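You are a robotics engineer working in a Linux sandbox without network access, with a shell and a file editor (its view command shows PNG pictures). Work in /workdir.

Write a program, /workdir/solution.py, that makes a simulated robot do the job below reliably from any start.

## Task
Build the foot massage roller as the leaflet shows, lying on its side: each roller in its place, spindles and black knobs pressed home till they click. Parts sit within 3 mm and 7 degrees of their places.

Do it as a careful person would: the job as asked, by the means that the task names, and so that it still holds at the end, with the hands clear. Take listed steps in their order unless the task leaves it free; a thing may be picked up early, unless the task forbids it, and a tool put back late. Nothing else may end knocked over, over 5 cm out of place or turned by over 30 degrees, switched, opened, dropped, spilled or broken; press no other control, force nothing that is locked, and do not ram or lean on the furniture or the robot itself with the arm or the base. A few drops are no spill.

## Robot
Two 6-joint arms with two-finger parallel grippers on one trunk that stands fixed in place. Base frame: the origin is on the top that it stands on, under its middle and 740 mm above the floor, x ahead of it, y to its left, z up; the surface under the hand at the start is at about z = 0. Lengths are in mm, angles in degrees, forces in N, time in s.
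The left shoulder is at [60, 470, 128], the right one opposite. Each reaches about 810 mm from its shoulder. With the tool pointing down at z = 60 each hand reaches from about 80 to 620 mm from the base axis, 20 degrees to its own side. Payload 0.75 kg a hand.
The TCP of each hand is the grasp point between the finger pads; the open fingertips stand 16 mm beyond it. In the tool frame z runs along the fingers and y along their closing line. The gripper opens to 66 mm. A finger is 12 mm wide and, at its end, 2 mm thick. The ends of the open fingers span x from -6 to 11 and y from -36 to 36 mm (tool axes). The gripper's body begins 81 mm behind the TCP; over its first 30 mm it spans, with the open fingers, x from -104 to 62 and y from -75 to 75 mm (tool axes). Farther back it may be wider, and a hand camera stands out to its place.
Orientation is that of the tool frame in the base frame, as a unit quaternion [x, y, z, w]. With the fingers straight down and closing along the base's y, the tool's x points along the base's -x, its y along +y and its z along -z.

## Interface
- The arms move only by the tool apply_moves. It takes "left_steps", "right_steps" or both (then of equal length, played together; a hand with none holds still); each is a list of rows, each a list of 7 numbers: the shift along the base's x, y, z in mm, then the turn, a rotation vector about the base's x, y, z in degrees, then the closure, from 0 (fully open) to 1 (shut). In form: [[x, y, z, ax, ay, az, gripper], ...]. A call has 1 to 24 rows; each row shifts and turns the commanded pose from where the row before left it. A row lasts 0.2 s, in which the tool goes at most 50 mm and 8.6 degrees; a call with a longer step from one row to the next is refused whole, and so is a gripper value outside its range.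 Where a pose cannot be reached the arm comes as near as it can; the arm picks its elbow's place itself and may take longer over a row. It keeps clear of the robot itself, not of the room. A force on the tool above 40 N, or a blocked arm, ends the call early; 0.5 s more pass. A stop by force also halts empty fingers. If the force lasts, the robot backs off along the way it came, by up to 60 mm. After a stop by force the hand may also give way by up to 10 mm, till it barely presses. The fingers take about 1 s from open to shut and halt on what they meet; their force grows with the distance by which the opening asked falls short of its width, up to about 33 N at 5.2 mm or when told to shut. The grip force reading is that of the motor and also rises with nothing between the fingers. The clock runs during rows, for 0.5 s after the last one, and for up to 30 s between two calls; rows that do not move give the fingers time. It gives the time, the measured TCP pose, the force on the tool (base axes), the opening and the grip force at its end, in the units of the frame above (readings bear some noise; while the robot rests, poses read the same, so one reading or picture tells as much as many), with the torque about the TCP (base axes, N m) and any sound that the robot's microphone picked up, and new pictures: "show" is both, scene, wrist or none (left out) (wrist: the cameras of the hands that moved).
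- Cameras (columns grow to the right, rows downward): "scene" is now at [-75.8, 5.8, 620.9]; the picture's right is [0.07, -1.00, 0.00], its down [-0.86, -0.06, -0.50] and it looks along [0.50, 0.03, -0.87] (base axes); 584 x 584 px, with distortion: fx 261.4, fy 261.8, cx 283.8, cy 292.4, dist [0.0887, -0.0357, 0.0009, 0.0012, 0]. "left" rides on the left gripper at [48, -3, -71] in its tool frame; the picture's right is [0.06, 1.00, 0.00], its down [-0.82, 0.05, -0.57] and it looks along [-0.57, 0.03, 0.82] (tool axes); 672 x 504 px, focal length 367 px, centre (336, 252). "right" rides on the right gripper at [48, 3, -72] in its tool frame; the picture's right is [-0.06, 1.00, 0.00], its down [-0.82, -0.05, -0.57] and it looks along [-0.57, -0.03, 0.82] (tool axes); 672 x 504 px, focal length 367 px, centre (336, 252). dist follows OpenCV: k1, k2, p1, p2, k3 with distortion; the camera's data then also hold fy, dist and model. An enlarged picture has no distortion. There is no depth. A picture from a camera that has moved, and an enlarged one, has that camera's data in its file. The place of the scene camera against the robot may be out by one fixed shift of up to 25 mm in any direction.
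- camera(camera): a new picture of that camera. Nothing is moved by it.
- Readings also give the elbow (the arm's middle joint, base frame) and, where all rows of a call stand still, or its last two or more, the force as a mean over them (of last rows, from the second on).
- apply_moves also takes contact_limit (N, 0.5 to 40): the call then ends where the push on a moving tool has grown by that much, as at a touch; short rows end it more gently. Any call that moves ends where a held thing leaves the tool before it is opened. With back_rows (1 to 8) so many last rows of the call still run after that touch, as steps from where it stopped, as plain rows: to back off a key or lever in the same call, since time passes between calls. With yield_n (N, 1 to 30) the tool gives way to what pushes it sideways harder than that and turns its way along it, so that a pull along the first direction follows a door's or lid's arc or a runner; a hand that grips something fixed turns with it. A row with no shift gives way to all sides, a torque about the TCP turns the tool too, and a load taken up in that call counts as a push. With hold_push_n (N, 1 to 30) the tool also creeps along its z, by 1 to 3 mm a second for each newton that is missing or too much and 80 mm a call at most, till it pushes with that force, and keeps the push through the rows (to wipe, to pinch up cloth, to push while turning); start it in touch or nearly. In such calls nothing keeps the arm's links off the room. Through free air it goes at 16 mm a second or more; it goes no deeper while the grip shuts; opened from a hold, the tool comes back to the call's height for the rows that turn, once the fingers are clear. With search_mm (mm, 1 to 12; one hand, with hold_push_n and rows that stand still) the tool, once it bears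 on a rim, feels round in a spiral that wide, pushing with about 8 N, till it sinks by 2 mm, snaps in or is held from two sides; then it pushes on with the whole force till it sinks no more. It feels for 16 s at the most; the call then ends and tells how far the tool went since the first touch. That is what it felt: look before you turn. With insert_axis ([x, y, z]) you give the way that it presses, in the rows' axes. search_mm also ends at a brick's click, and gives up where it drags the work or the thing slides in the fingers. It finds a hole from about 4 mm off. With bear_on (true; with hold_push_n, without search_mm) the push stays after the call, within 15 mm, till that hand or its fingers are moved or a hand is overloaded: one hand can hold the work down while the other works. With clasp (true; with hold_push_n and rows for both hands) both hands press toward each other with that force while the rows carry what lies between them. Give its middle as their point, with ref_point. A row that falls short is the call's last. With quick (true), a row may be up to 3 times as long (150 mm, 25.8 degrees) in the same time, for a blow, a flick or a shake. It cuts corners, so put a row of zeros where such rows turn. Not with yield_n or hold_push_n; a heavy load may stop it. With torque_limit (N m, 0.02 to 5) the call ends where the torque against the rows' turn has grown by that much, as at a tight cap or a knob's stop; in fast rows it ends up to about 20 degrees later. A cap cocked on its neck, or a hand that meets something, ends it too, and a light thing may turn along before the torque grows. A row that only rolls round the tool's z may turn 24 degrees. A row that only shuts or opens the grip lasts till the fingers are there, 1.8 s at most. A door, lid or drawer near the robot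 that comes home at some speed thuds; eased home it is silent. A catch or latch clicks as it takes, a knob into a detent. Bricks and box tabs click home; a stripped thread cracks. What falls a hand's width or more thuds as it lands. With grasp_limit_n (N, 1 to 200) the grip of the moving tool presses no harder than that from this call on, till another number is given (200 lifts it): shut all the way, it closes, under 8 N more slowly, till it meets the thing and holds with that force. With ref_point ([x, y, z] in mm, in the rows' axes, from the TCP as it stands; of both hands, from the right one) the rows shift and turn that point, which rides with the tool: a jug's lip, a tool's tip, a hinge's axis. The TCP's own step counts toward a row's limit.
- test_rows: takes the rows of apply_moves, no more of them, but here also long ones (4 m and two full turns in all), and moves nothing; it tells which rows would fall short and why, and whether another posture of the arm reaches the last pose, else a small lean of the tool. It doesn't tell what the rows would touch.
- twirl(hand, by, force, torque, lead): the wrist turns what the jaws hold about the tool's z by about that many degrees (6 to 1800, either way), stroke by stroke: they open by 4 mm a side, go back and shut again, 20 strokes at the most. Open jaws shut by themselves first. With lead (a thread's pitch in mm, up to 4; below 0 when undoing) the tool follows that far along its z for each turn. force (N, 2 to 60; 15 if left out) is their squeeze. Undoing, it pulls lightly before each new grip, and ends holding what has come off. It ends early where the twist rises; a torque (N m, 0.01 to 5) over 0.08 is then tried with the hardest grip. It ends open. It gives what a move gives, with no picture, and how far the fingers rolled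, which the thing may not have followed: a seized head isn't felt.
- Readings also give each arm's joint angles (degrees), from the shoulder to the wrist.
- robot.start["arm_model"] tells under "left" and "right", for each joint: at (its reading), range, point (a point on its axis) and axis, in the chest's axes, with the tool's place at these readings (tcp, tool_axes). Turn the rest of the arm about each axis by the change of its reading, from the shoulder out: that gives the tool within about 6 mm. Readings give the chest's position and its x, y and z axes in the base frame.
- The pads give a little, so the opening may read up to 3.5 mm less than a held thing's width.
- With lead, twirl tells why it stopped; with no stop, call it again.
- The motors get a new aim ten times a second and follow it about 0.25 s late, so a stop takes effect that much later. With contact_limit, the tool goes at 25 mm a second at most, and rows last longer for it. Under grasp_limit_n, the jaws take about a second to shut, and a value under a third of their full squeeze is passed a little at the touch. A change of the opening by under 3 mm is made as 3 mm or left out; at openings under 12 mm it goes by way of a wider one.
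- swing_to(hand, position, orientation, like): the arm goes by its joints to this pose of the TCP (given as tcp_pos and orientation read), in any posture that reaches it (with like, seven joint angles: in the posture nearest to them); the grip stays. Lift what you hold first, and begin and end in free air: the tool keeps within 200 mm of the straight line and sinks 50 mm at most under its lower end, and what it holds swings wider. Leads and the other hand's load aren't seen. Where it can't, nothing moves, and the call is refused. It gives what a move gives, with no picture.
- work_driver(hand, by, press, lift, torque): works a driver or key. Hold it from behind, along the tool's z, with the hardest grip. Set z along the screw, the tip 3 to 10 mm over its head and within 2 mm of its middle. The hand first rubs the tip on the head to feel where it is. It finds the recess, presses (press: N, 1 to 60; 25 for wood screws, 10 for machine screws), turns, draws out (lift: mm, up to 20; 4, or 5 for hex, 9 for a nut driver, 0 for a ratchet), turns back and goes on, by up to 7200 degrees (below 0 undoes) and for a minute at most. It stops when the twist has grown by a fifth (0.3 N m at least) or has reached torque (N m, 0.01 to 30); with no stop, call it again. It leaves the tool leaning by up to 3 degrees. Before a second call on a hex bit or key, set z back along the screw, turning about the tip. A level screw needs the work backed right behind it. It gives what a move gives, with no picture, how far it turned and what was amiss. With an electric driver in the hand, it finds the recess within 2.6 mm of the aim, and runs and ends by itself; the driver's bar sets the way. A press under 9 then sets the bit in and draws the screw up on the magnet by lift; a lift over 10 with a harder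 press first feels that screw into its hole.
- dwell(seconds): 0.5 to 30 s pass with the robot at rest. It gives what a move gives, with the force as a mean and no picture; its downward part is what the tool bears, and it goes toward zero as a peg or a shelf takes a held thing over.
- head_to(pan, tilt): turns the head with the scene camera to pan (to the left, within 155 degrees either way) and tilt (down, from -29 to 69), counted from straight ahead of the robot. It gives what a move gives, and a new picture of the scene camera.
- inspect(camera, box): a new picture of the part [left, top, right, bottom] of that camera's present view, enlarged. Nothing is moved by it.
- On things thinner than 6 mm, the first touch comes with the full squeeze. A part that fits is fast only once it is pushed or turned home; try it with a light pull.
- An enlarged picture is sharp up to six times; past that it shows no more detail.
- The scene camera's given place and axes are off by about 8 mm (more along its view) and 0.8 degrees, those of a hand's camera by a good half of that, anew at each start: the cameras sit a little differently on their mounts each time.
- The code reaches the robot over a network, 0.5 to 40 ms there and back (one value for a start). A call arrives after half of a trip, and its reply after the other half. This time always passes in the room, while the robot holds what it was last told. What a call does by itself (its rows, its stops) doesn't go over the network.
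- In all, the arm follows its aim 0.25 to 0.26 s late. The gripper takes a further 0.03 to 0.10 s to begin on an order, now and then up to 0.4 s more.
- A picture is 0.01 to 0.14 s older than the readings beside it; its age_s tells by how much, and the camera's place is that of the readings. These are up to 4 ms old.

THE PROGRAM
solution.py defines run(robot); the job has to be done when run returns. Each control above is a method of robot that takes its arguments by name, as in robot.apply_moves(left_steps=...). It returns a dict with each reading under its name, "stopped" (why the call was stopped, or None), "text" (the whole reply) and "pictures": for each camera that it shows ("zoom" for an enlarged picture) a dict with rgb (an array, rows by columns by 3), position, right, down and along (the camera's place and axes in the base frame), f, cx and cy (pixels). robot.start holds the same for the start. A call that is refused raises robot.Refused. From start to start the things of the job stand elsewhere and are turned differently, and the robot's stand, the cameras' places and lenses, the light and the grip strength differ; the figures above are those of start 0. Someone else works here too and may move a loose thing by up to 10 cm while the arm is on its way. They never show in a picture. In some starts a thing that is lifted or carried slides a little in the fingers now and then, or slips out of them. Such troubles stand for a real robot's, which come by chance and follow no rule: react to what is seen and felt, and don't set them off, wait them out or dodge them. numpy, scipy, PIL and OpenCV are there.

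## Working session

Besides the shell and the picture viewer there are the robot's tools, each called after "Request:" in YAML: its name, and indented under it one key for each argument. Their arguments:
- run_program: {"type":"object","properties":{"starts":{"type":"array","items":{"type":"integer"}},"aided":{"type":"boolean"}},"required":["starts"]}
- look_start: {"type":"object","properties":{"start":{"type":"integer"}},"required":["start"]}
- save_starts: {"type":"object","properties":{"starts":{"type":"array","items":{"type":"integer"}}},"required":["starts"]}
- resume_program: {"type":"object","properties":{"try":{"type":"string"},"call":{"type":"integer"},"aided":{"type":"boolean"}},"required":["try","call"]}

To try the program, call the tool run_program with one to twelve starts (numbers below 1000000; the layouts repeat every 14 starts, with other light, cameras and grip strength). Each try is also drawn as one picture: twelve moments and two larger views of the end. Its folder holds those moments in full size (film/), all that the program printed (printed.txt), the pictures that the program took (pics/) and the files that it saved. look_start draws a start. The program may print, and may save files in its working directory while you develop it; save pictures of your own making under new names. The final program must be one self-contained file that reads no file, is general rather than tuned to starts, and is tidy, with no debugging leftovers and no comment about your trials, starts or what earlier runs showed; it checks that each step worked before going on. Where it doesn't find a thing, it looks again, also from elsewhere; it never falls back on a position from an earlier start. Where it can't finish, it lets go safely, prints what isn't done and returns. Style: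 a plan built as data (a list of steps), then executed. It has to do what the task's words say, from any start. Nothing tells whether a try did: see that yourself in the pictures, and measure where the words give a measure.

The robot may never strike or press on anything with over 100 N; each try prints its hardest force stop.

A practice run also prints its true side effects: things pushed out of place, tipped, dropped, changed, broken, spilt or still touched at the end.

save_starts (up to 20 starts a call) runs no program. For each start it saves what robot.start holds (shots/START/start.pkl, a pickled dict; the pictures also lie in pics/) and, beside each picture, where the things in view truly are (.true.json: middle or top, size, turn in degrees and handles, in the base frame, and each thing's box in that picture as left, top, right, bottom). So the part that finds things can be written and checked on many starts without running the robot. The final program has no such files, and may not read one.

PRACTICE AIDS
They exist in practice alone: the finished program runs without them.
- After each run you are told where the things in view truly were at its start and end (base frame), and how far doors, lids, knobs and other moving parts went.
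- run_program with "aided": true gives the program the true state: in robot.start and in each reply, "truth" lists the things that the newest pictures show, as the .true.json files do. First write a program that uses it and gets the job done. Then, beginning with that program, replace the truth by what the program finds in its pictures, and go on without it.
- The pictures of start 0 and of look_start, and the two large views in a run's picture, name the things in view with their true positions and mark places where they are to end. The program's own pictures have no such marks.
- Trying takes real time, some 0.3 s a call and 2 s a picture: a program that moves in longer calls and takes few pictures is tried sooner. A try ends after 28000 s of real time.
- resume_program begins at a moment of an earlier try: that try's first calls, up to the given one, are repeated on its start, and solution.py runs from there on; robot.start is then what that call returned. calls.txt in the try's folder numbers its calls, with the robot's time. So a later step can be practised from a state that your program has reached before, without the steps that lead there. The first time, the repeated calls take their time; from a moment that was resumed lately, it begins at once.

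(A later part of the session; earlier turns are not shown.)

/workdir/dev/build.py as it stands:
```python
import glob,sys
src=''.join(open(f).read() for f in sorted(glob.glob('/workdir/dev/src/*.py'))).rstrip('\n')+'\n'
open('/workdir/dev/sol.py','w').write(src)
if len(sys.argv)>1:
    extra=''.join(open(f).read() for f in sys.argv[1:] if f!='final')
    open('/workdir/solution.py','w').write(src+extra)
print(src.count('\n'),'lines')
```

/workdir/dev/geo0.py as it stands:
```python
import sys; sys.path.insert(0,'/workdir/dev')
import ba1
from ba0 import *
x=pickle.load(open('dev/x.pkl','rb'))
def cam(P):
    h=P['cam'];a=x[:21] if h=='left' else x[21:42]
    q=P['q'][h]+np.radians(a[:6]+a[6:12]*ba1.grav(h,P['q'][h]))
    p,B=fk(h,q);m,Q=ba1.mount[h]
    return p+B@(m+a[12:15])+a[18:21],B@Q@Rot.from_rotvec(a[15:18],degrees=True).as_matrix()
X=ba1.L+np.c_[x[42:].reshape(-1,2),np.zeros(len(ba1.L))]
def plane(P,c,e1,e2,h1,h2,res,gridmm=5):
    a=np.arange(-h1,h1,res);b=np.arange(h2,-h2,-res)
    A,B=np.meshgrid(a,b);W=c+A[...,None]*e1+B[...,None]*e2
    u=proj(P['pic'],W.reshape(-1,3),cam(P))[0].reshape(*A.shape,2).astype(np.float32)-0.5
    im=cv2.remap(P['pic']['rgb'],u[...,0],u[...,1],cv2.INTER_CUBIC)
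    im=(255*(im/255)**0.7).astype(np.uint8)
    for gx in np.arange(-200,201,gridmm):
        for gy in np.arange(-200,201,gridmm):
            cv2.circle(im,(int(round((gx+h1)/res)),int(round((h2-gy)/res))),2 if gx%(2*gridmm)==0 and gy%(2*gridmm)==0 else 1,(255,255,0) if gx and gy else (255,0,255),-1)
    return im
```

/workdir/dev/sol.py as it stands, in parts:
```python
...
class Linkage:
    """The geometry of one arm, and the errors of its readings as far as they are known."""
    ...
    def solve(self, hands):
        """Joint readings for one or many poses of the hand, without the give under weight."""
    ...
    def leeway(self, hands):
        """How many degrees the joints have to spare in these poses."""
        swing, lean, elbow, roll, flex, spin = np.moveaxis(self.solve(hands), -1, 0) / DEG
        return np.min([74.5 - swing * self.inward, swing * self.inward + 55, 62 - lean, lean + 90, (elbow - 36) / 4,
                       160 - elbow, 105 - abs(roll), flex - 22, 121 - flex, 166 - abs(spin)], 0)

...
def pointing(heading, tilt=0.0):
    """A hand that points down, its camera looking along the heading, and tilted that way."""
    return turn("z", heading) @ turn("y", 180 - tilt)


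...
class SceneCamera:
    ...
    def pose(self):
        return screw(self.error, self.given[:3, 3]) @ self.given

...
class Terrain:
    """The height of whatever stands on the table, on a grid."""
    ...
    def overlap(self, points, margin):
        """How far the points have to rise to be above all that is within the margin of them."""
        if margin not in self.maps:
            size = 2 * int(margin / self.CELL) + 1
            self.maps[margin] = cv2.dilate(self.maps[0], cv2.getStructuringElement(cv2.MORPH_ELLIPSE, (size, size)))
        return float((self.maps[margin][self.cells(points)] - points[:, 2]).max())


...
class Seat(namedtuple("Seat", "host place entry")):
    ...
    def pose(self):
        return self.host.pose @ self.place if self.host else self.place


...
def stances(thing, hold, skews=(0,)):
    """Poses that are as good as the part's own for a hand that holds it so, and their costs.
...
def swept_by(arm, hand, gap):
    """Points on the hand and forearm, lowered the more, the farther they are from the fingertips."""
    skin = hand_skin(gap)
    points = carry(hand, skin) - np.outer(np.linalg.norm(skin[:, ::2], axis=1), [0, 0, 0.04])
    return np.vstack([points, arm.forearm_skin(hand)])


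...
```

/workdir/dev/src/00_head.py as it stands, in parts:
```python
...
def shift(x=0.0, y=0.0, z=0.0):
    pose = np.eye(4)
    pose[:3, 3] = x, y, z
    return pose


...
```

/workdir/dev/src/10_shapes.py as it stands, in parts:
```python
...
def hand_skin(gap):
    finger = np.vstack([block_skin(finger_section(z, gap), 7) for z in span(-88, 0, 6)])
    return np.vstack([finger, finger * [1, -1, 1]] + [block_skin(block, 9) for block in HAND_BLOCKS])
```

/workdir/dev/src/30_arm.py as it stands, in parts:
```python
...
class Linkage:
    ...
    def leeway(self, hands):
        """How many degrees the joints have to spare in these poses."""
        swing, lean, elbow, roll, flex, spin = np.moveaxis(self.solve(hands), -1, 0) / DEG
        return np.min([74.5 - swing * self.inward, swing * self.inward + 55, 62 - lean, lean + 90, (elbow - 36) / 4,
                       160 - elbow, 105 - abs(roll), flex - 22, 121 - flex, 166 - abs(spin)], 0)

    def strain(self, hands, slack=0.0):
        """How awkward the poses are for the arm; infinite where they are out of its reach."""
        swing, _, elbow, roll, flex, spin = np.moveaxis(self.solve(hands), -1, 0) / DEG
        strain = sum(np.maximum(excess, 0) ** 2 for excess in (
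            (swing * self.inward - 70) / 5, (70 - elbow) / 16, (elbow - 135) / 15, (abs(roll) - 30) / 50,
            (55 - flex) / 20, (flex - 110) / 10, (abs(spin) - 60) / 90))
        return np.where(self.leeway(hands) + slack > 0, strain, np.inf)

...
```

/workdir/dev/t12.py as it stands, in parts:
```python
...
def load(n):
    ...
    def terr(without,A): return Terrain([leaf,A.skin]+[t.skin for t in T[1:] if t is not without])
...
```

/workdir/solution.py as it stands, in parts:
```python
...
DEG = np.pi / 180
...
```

```bash
cd /workdir/dev && cat > t14.py <<'E'
from t12 import *
for n in (1,11,10):
    st,T,leaf,corners=load(n);arms=[Linkage(s,st) for s in('left','right')];th=T[1];terr=Terrain([leaf])
    print(n,th.middle,np.arctan2(th.pose[1,0],th.pose[0,0])/DEG)
    for arm in arms:
      for ax,y,w in((0,2.5,43),(50,1.8,42),(81,-5.5,51)):
        for tilt in (40,48,55):
            sx=-1 if arm.side=='left' else 1;hd=0 if sx<0 else 180
            hold=shift(sx*ax,y,9)@pointing(hd,tilt)@shift(z=4)
            H=stances(th,hold,(sx*12,))[0][0]@hold;P=swept_by(arm,H,w+14)
            print(arm.side,ax,tilt,(arm.solve(H)/DEG).round(),arm.leeway(H).round(1),round(terr.overlap(P,4),1),round(terr.overlap(P[:len(hand_skin(w+14))],4),1),P[:,2].min().round(1))
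E
python3 t14.py | head -40
```

```text
1 [101.07  16.1    7.  ] -93.07454935250117
left 0 40 [-76.  16. 124. -77.  19.  99.] -3.5 -2.3 -2.3 2.3
left 0 48 [ -74.   17.  128. -110.   24.  133.] -4.9 -2.2 -2.2 2.2
left 0 55 [ -73.   19.  131. -126.   33.  150.] -20.8 -2.2 -2.2 2.2
left 50 40 [-74.   9. 134. -87.  20. 112.] -2.4 -2.3 -2.3 2.3
left 50 48 [ -71.   11.  138. -115.   27.  141.] -9.5 -2.2 -2.2 2.2
left 50 55 [ -69.   14.  141. -127.   37.  156.] -21.8 -2.2 -2.2 2.2
left 81 40 [-73.   5. 141. -93.  20. 119.] -1.9 -2.3 -2.3 2.3
left 81 48 [ -70.    7.  145. -118.   29.  146.] -12.7 -2.2 -2.2 2.2
left 81 55 [ -68.   10.  148. -128.   39.  159.] -23.3 -2.2 -2.2 2.2
right 0 40 [ 80.  19. 118.  69.  13. -83.] -8.8 8.7 8.7 2.3
right 0 48 [  78.   20.  123.  119.   17. -134.] -13.7 6.3 6.3 2.2
right 0 55 [  77.   21.  127.  138.   27. -154.] -33.1 -2.2 -2.2 2.2
right 50 40 [  79.   12.  129.   88.   13. -104.] -9.1 -2.3 -2.3 2.3
right 50 48 [  77.   14.  134.  128.   21. -145.] -23.4 -2.2 -2.2 2.2
right 50 55 [  76.   16.  137.  142.   31. -160.] -36.9 -2.2 -2.2 2.2
right 81 40 [  79.    8.  136.  100.   13. -116.] -9.2 -2.3 -2.3 2.3
right 81 48 [  77.   10.  141.  135.   22. -152.] -29.6 -2.2 -2.2 2.2
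right 81 55 [  76.   12.  144.  145.   34. -164.] -40.4 -2.2 -2.2 2.2
11 [ 93.13 -24.08   7.  ] -90.00465659848366
left 0 40 [-80.  20. 116. -66.  15.  83.] -6.8 619.0 619.0 2.3
left 0 48 [ -79.   21.  121. -111.   18.  129.] -6.4 31.3 31.3 2.2
left 0 55 [ -78.   22.  124. -132.   27.  150.] -27.0 29.0 29.0 2.2
left 50 40 [-79.  14. 127. -83.  15. 101.] -7.1 -2.3 -2.3 2.3
left 50 48 [ -77.   15.  132. -121.   22.  140.] -16.1 -2.2 -2.2 2.2
left 50 55 [ -76.   17.  135. -136.   32.  156.] -30.9 -2.2 -2.2 2.2
left 81 40 [-79.  10. 134. -94.  15. 112.] -7.3 -2.3 -2.3 2.3
left 81 48 [ -77.   11.  138. -127.   23.  147.] -22.2 -2.2 -2.2 2.2
left 81 55 [ -75.   14.  142. -139.   34.  161.] -34.2 -2.2 -2.2 2.2
right 0 40 [  79.   14.  126.   83.   15. -101.] -7.0 -2.3 -2.3 2.3
right 0 48 [  77.   15.  131.  121.   22. -140.] -15.7 -2.2 -2.2 2.2
right 0 55 [  75.   17.  135.  136.   32. -156.] -30.6 -2.2 -2.2 2.2
right 50 40 [  77.    8.  137.   96.   16. -116.] -5.9 -2.3 -2.3 2.3
right 50 48 [  74.    9.  142.  126.   25. -148.] -20.7 -2.2 -2.2 2.2
right 50 55 [  73.   12.  145.  137.   36. -161.] -32.0 -2.2 -2.2 2.2
right 81 40 [  77.    3.  144.  103.   16. -124.] -5.5 -2.3 -2.3 2.3
right 81 48 [  74.    5.  148.  130.   27. -152.] -24.6 -2.2 -2.2 2.2
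right 81 55 [  72.    9.  151.  139.   39. -164.] -34.1 -2.2 -2.2 2.2
10 [ 92.19 149.94   7.  ] -87.8844988925923
left 0 40 [ -73.   -3.  152. -109.   18.  131.] -4.0 -2.3 -2.3 2.3
```

```bash
cd /workdir/dev && python3 -c "
import pickle
st=pickle.load(open('/workdir/shots/5/start.pkl','rb'))
for s in ('left','right'):
  m=st['arm_model'][s]
  for j in m['joints'] if 'joints' in m else m: print(j)
"; grep -n "roll\|105" geo0.py | head
```

```text
at
range
point
axis
slides
tcp
tool_axes
at
range
point
axis
slides
tcp
tool_axes
```

```bash
cd /workdir/dev && python3 -c "
import pickle
st=pickle.load(open('/workdir/shots/5/start.pkl','rb'))
for s in ('left','right'):
  m=st['arm_model'][s];print(m['range'],m['at'])
"; sed -n 1,60p geo0.py | cut -c1-200
```

```text
[[-175.0, 175.0], [-104.0, 70.0], [0.0, 0.0], [2.0, 178.0], [-175.0, 175.0], [-105.0, 126.0], [-175.0, 175.0]] [0.17, -3.88, 0.0, 92.78, -0.14, 92.24, -0.02]
[[-175.0, 175.0], [-104.0, 70.0], [0.0, 0.0], [2.0, 178.0], [-175.0, 175.0], [-105.0, 126.0], [-175.0, 175.0]] [11.43, -1.12, 0.0, 88.21, -0.04, 94.11, 11.34]
import sys; sys.path.insert(0,'/workdir/dev')
import ba1
from ba0 import *
x=pickle.load(open('dev/x.pkl','rb'))
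def cam(P):
    h=P['cam'];a=x[:21] if h=='left' else x[21:42]
    q=P['q'][h]+np.radians(a[:6]+a[6:12]*ba1.grav(h,P['q'][h]))
    p,B=fk(h,q);m,Q=ba1.mount[h]
    return p+B@(m+a[12:15])+a[18:21],B@Q@Rot.from_rotvec(a[15:18],degrees=True).as_matrix()
X=ba1.L+np.c_[x[42:].reshape(-1,2),np.zeros(len(ba1.L))]
def plane(P,c,e1,e2,h1,h2,res,gridmm=5):
    a=np.arange(-h1,h1,res);b=np.arange(h2,-h2,-res)
    A,B=np.meshgrid(a,b);W=c+A[...,None]*e1+B[...,None]*e2
    u=proj(P['pic'],W.reshape(-1,3),cam(P))[0].reshape(*A.shape,2).astype(np.float32)-0.5
    im=cv2.remap(P['pic']['rgb'],u[...,0],u[...,1],cv2.INTER_CUBIC)
    im=(255*(im/255)**0.7).astype(np.uint8)
    for gx in np.arange(-200,201,gridmm):
        for gy in np.arange(-200,201,gridmm):
            cv2.circle(im,(int(round((gx+h1)/res)),int(round((h2-gy)/res))),2 if gx%(2*gridmm)==0 and gy%(2*gridmm)==0 else 1,(255,255,0) if gx and gy else (255,0,255),-1)
    return im
```

```bash
cd /workdir/dev && python3 - <<'E'
p='/workdir/dev/src/30_arm.py';s=open(p).read()
s=s.replace("74.5 - swing * self.inward","75.3 - swing * self.inward").replace("105 - abs(roll), flex - 22, 121 - flex, 166 - abs(spin)","160 - abs(roll), flex - 20, 121 - flex, 168 - abs(spin)")
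s=s.replace("(abs(roll) - 30) / 50","(abs(roll) - 30) / 70")
open(p,'w').write(s)
E
python3 build.py; python3 t13.py
```

```text
1352 lines
 0 [134.   3.] bare 5.4r30s12  4.5r30s6   4.3r30s6   3.6r20s6  |now 5.4r30s12  4.5r30s6   4.3r30s6   3.6r20s6  |then -          9.6l55s12  -          5.2r30s6  
 1 [101.  16.] bare 8.5l48s12  8.1l55s12  -          7.6l40s12 |now 8.5l48s12  8.9l48s12  -          -         |then 8.5l48s12  8.1l55s12  -          7.6l40s12 
 2 [110.  42.] bare 9.1r48s12  8.0r48s12  7.3r40s12  7.3r40s12 |now 9.1r48s12  -          -          -         |then -          -          -          10.7r55s6 
 3 [111.  -9.] bare 9.0r48s12  8.6r55s12  -          8.5l48s12 |now 9.0r48s12  8.6l55s12  -          9.3l48s12 |then 9.0l48s12  8.6l55s12  -          8.5l48s12 
 4 [120.  23.] bare 8.4r48s12  8.0r48s12  -          5.8r30s12 |now 11.4r48s12 10.0l55s6  -          11.5l48s12|then -          -          -          10.1r48s6 
 5 [105. -75.] bare 7.3r40s12  6.3r30s12  6.0r30s12  7.8r40s12 |now 8.1r40s12  7.1r30s12  6.0r30s12  -         |then 7.3r40s12  6.3r30s12  6.0r30s12  7.8r40s12 
 6 [164.  42.] bare 0.7l10s0   0.4l10s0   0.2l10s0   0.2l0s0   |now 0.7l10s0   0.4l10s0   0.2l10s0   0.2l0s0   |then 1.5l10s0   1.2l10s0   1.2l0s0    3.7l48s0  
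 7 [104.  18.] bare 8.9l48s12  8.4l55s12  -          8.5l48s12 |now 8.9l48s12  8.5l48s12  -          -         |then -          12.7r55s12 -          8.5l48s12 
 8 [124.  44.] bare 6.5r40s12  6.3r40s12  5.4r30s12  4.9r30s6  |now 6.5r40s12  6.3r40s12  5.4r30s12  -         |then 6.5r40s12  6.3r40s12  5.4r30s12  4.9r30s6  
 9 [106. -20.] bare -          8.3l55s12  -          8.0l48s12 |now -          9.1l55s12  -          -         |then -          9.5r55s12  -          8.3l55s6  
10 [ 92. 150.] bare -          10.0l48s12 10.0l48s12 -         |now -          10.0l48s12 10.8l48s12 -         |then -          10.0l48s12 10.8l48s12 -         
11 [ 93. -24.] bare -          9.4r55s12  -          9.9r48s12 |now -          12.4r55s12 -          12.9r48s12|then -          -          -          12.9r48s12
12 [120. -10.] bare 4.1r30s6   3.0r30s0   2.6r30s0   1.7r20s0  |now 4.1r30s6   3.0r30s0   2.6r30s0   1.7r20s0  |then -          -          -          -         
13 [143.  -2.] bare 5.5l30s12  4.7l30s6   4.5l30s6   1.9l20s0  |now 5.5l30s12  4.7l30s6   4.5l30s6   2.7l20s0  |then -          -          -          9.4l48s6  
```

```bash
cd /workdir/dev && grep -n -i -B3 -A22 "def press" exp/*.py | cut -c1-190 | head -70; grep -h -i "snap" ../runs/01[5-9]*/printed.txt ../runs/02[0-2]*/printed.txt | cut -c1-250 | head -8; head -c 600 ../runs/027_start0/calls.txt
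```

```text
exp/e3.py-7-    z=z0
exp/e3.py-8-    while z>z1:
exp/e3.py-9-        z=max(z1,z-st);A.nudge(H+[0,0,z],Rt,tip,(.5,.5,1,1,1,2));A.state('sink %.0f '%z+str(A.err(H,Rt,tip)[:3]))
exp/e3.py:10:def press(A,top,Rt):
exp/e3.py-11-    tip=np.array([3.2,0,16])
exp/e3.py-12-    A.g=1;goto(A,top+[0,0,25]-Rt@tip,Rt);A.grip(1);A.go(top+[0,0,6]-Rt@tip,Rt);print(A.settle(top+[0,0,3],Rt,tip));sink(A,top,Rt,tip,3,-1,4)
exp/e3.py-13-    lag=A.lag.copy();aim=A.q+A.lag;a0=aim.copy()
exp/e3.py-14-    for F in range(4,36,4):
exp/e3.py-15-        J=jac(A.h,A.q,tip);d=J[:3].T@[0,0,-4]/1000/K
exp/e3.py-16-        A.lag=aim-A.q;aim=aim+d;r=A.send([aim]);A.state('press %d '%F+str(A.err(top,Rt,tip)[:3]))
exp/e3.py-17-        if r['stopped'] or 'click' in r['text']: print([(k,v) for k,v in r.items() if 'click' in str(v)and k!='text' or 'click' in k]);break
exp/e3.py-18-    A.lag=aim-A.q;A.send([aim+(a0-aim)*k/4 for k in(1,2,3,4)]);A.lag=lag;A.state('ease')
exp/e3.py-19-    goto(A,top+[0,0,35]-Rt@tip,Rt)
exp/e3.py-20-def run(robot):
exp/e3.py-21-    log=[];L=Arm(robot,'left',log);R=Arm(robot,'right',log);AS=(L,R)
exp/e3.py-22-    P=robot.head_to(pan=0,tilt=64)['pictures']['scene']
exp/e3.py-23-    S=[np.array([329.7,307.2])+44*k*np.array([-0.259,-0.966]) for k in range(4)]
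exp/e3.py-24-    for k,col,t in((3,1,0),(2,0,0),(1,2,14)):
exp/e3.py-25-        z=115;Rt=toolR(-105,t);s=S[k]
exp/e3.py-26-        L.g=0.4;goto(L,[*s,200],Rt);L.settle(np.r_[s,175],Rt,tol=(1,1,3,1,1,2))
exp/e3.py-27-        L.go([*s,z],Rt,step=15);L.settle(np.r_[s,z],Rt)
exp/e3.py-28-        L.grip(1);p,B=L.pose();tip=B.T@(np.r_[s,6]-p)
exp/e3.py-29-        L.go(p+[0,0,55],B,step=8);L.go(p+[0,0,55]+[-50,15,0],B);pic(robot,AS,'left')
exp/e3.py-30-        H=HOLES[col];Rt=toolR(-75,t)
exp/e3.py-31-        L.go([260,130,p[2]+55],Rt);goto(L,H+[0,0,45]-Rt@tip,Rt);L.go(H+[0,0,8]-Rt@tip,Rt,step=15)
exp/e3.py-32-        for t_ in range(8):
ODD {'heard': 'snap'}
ODD {'heard': 'snap'}
ODD {'heard': 'snap'}
1 4.8 s apply_moves
2 5.7 s apply_moves
3 8.9 s apply_moves
4 10.0 s head_to
5 10.0 s inspect
6 10.1 s inspect
7 11.2 s inspect
```

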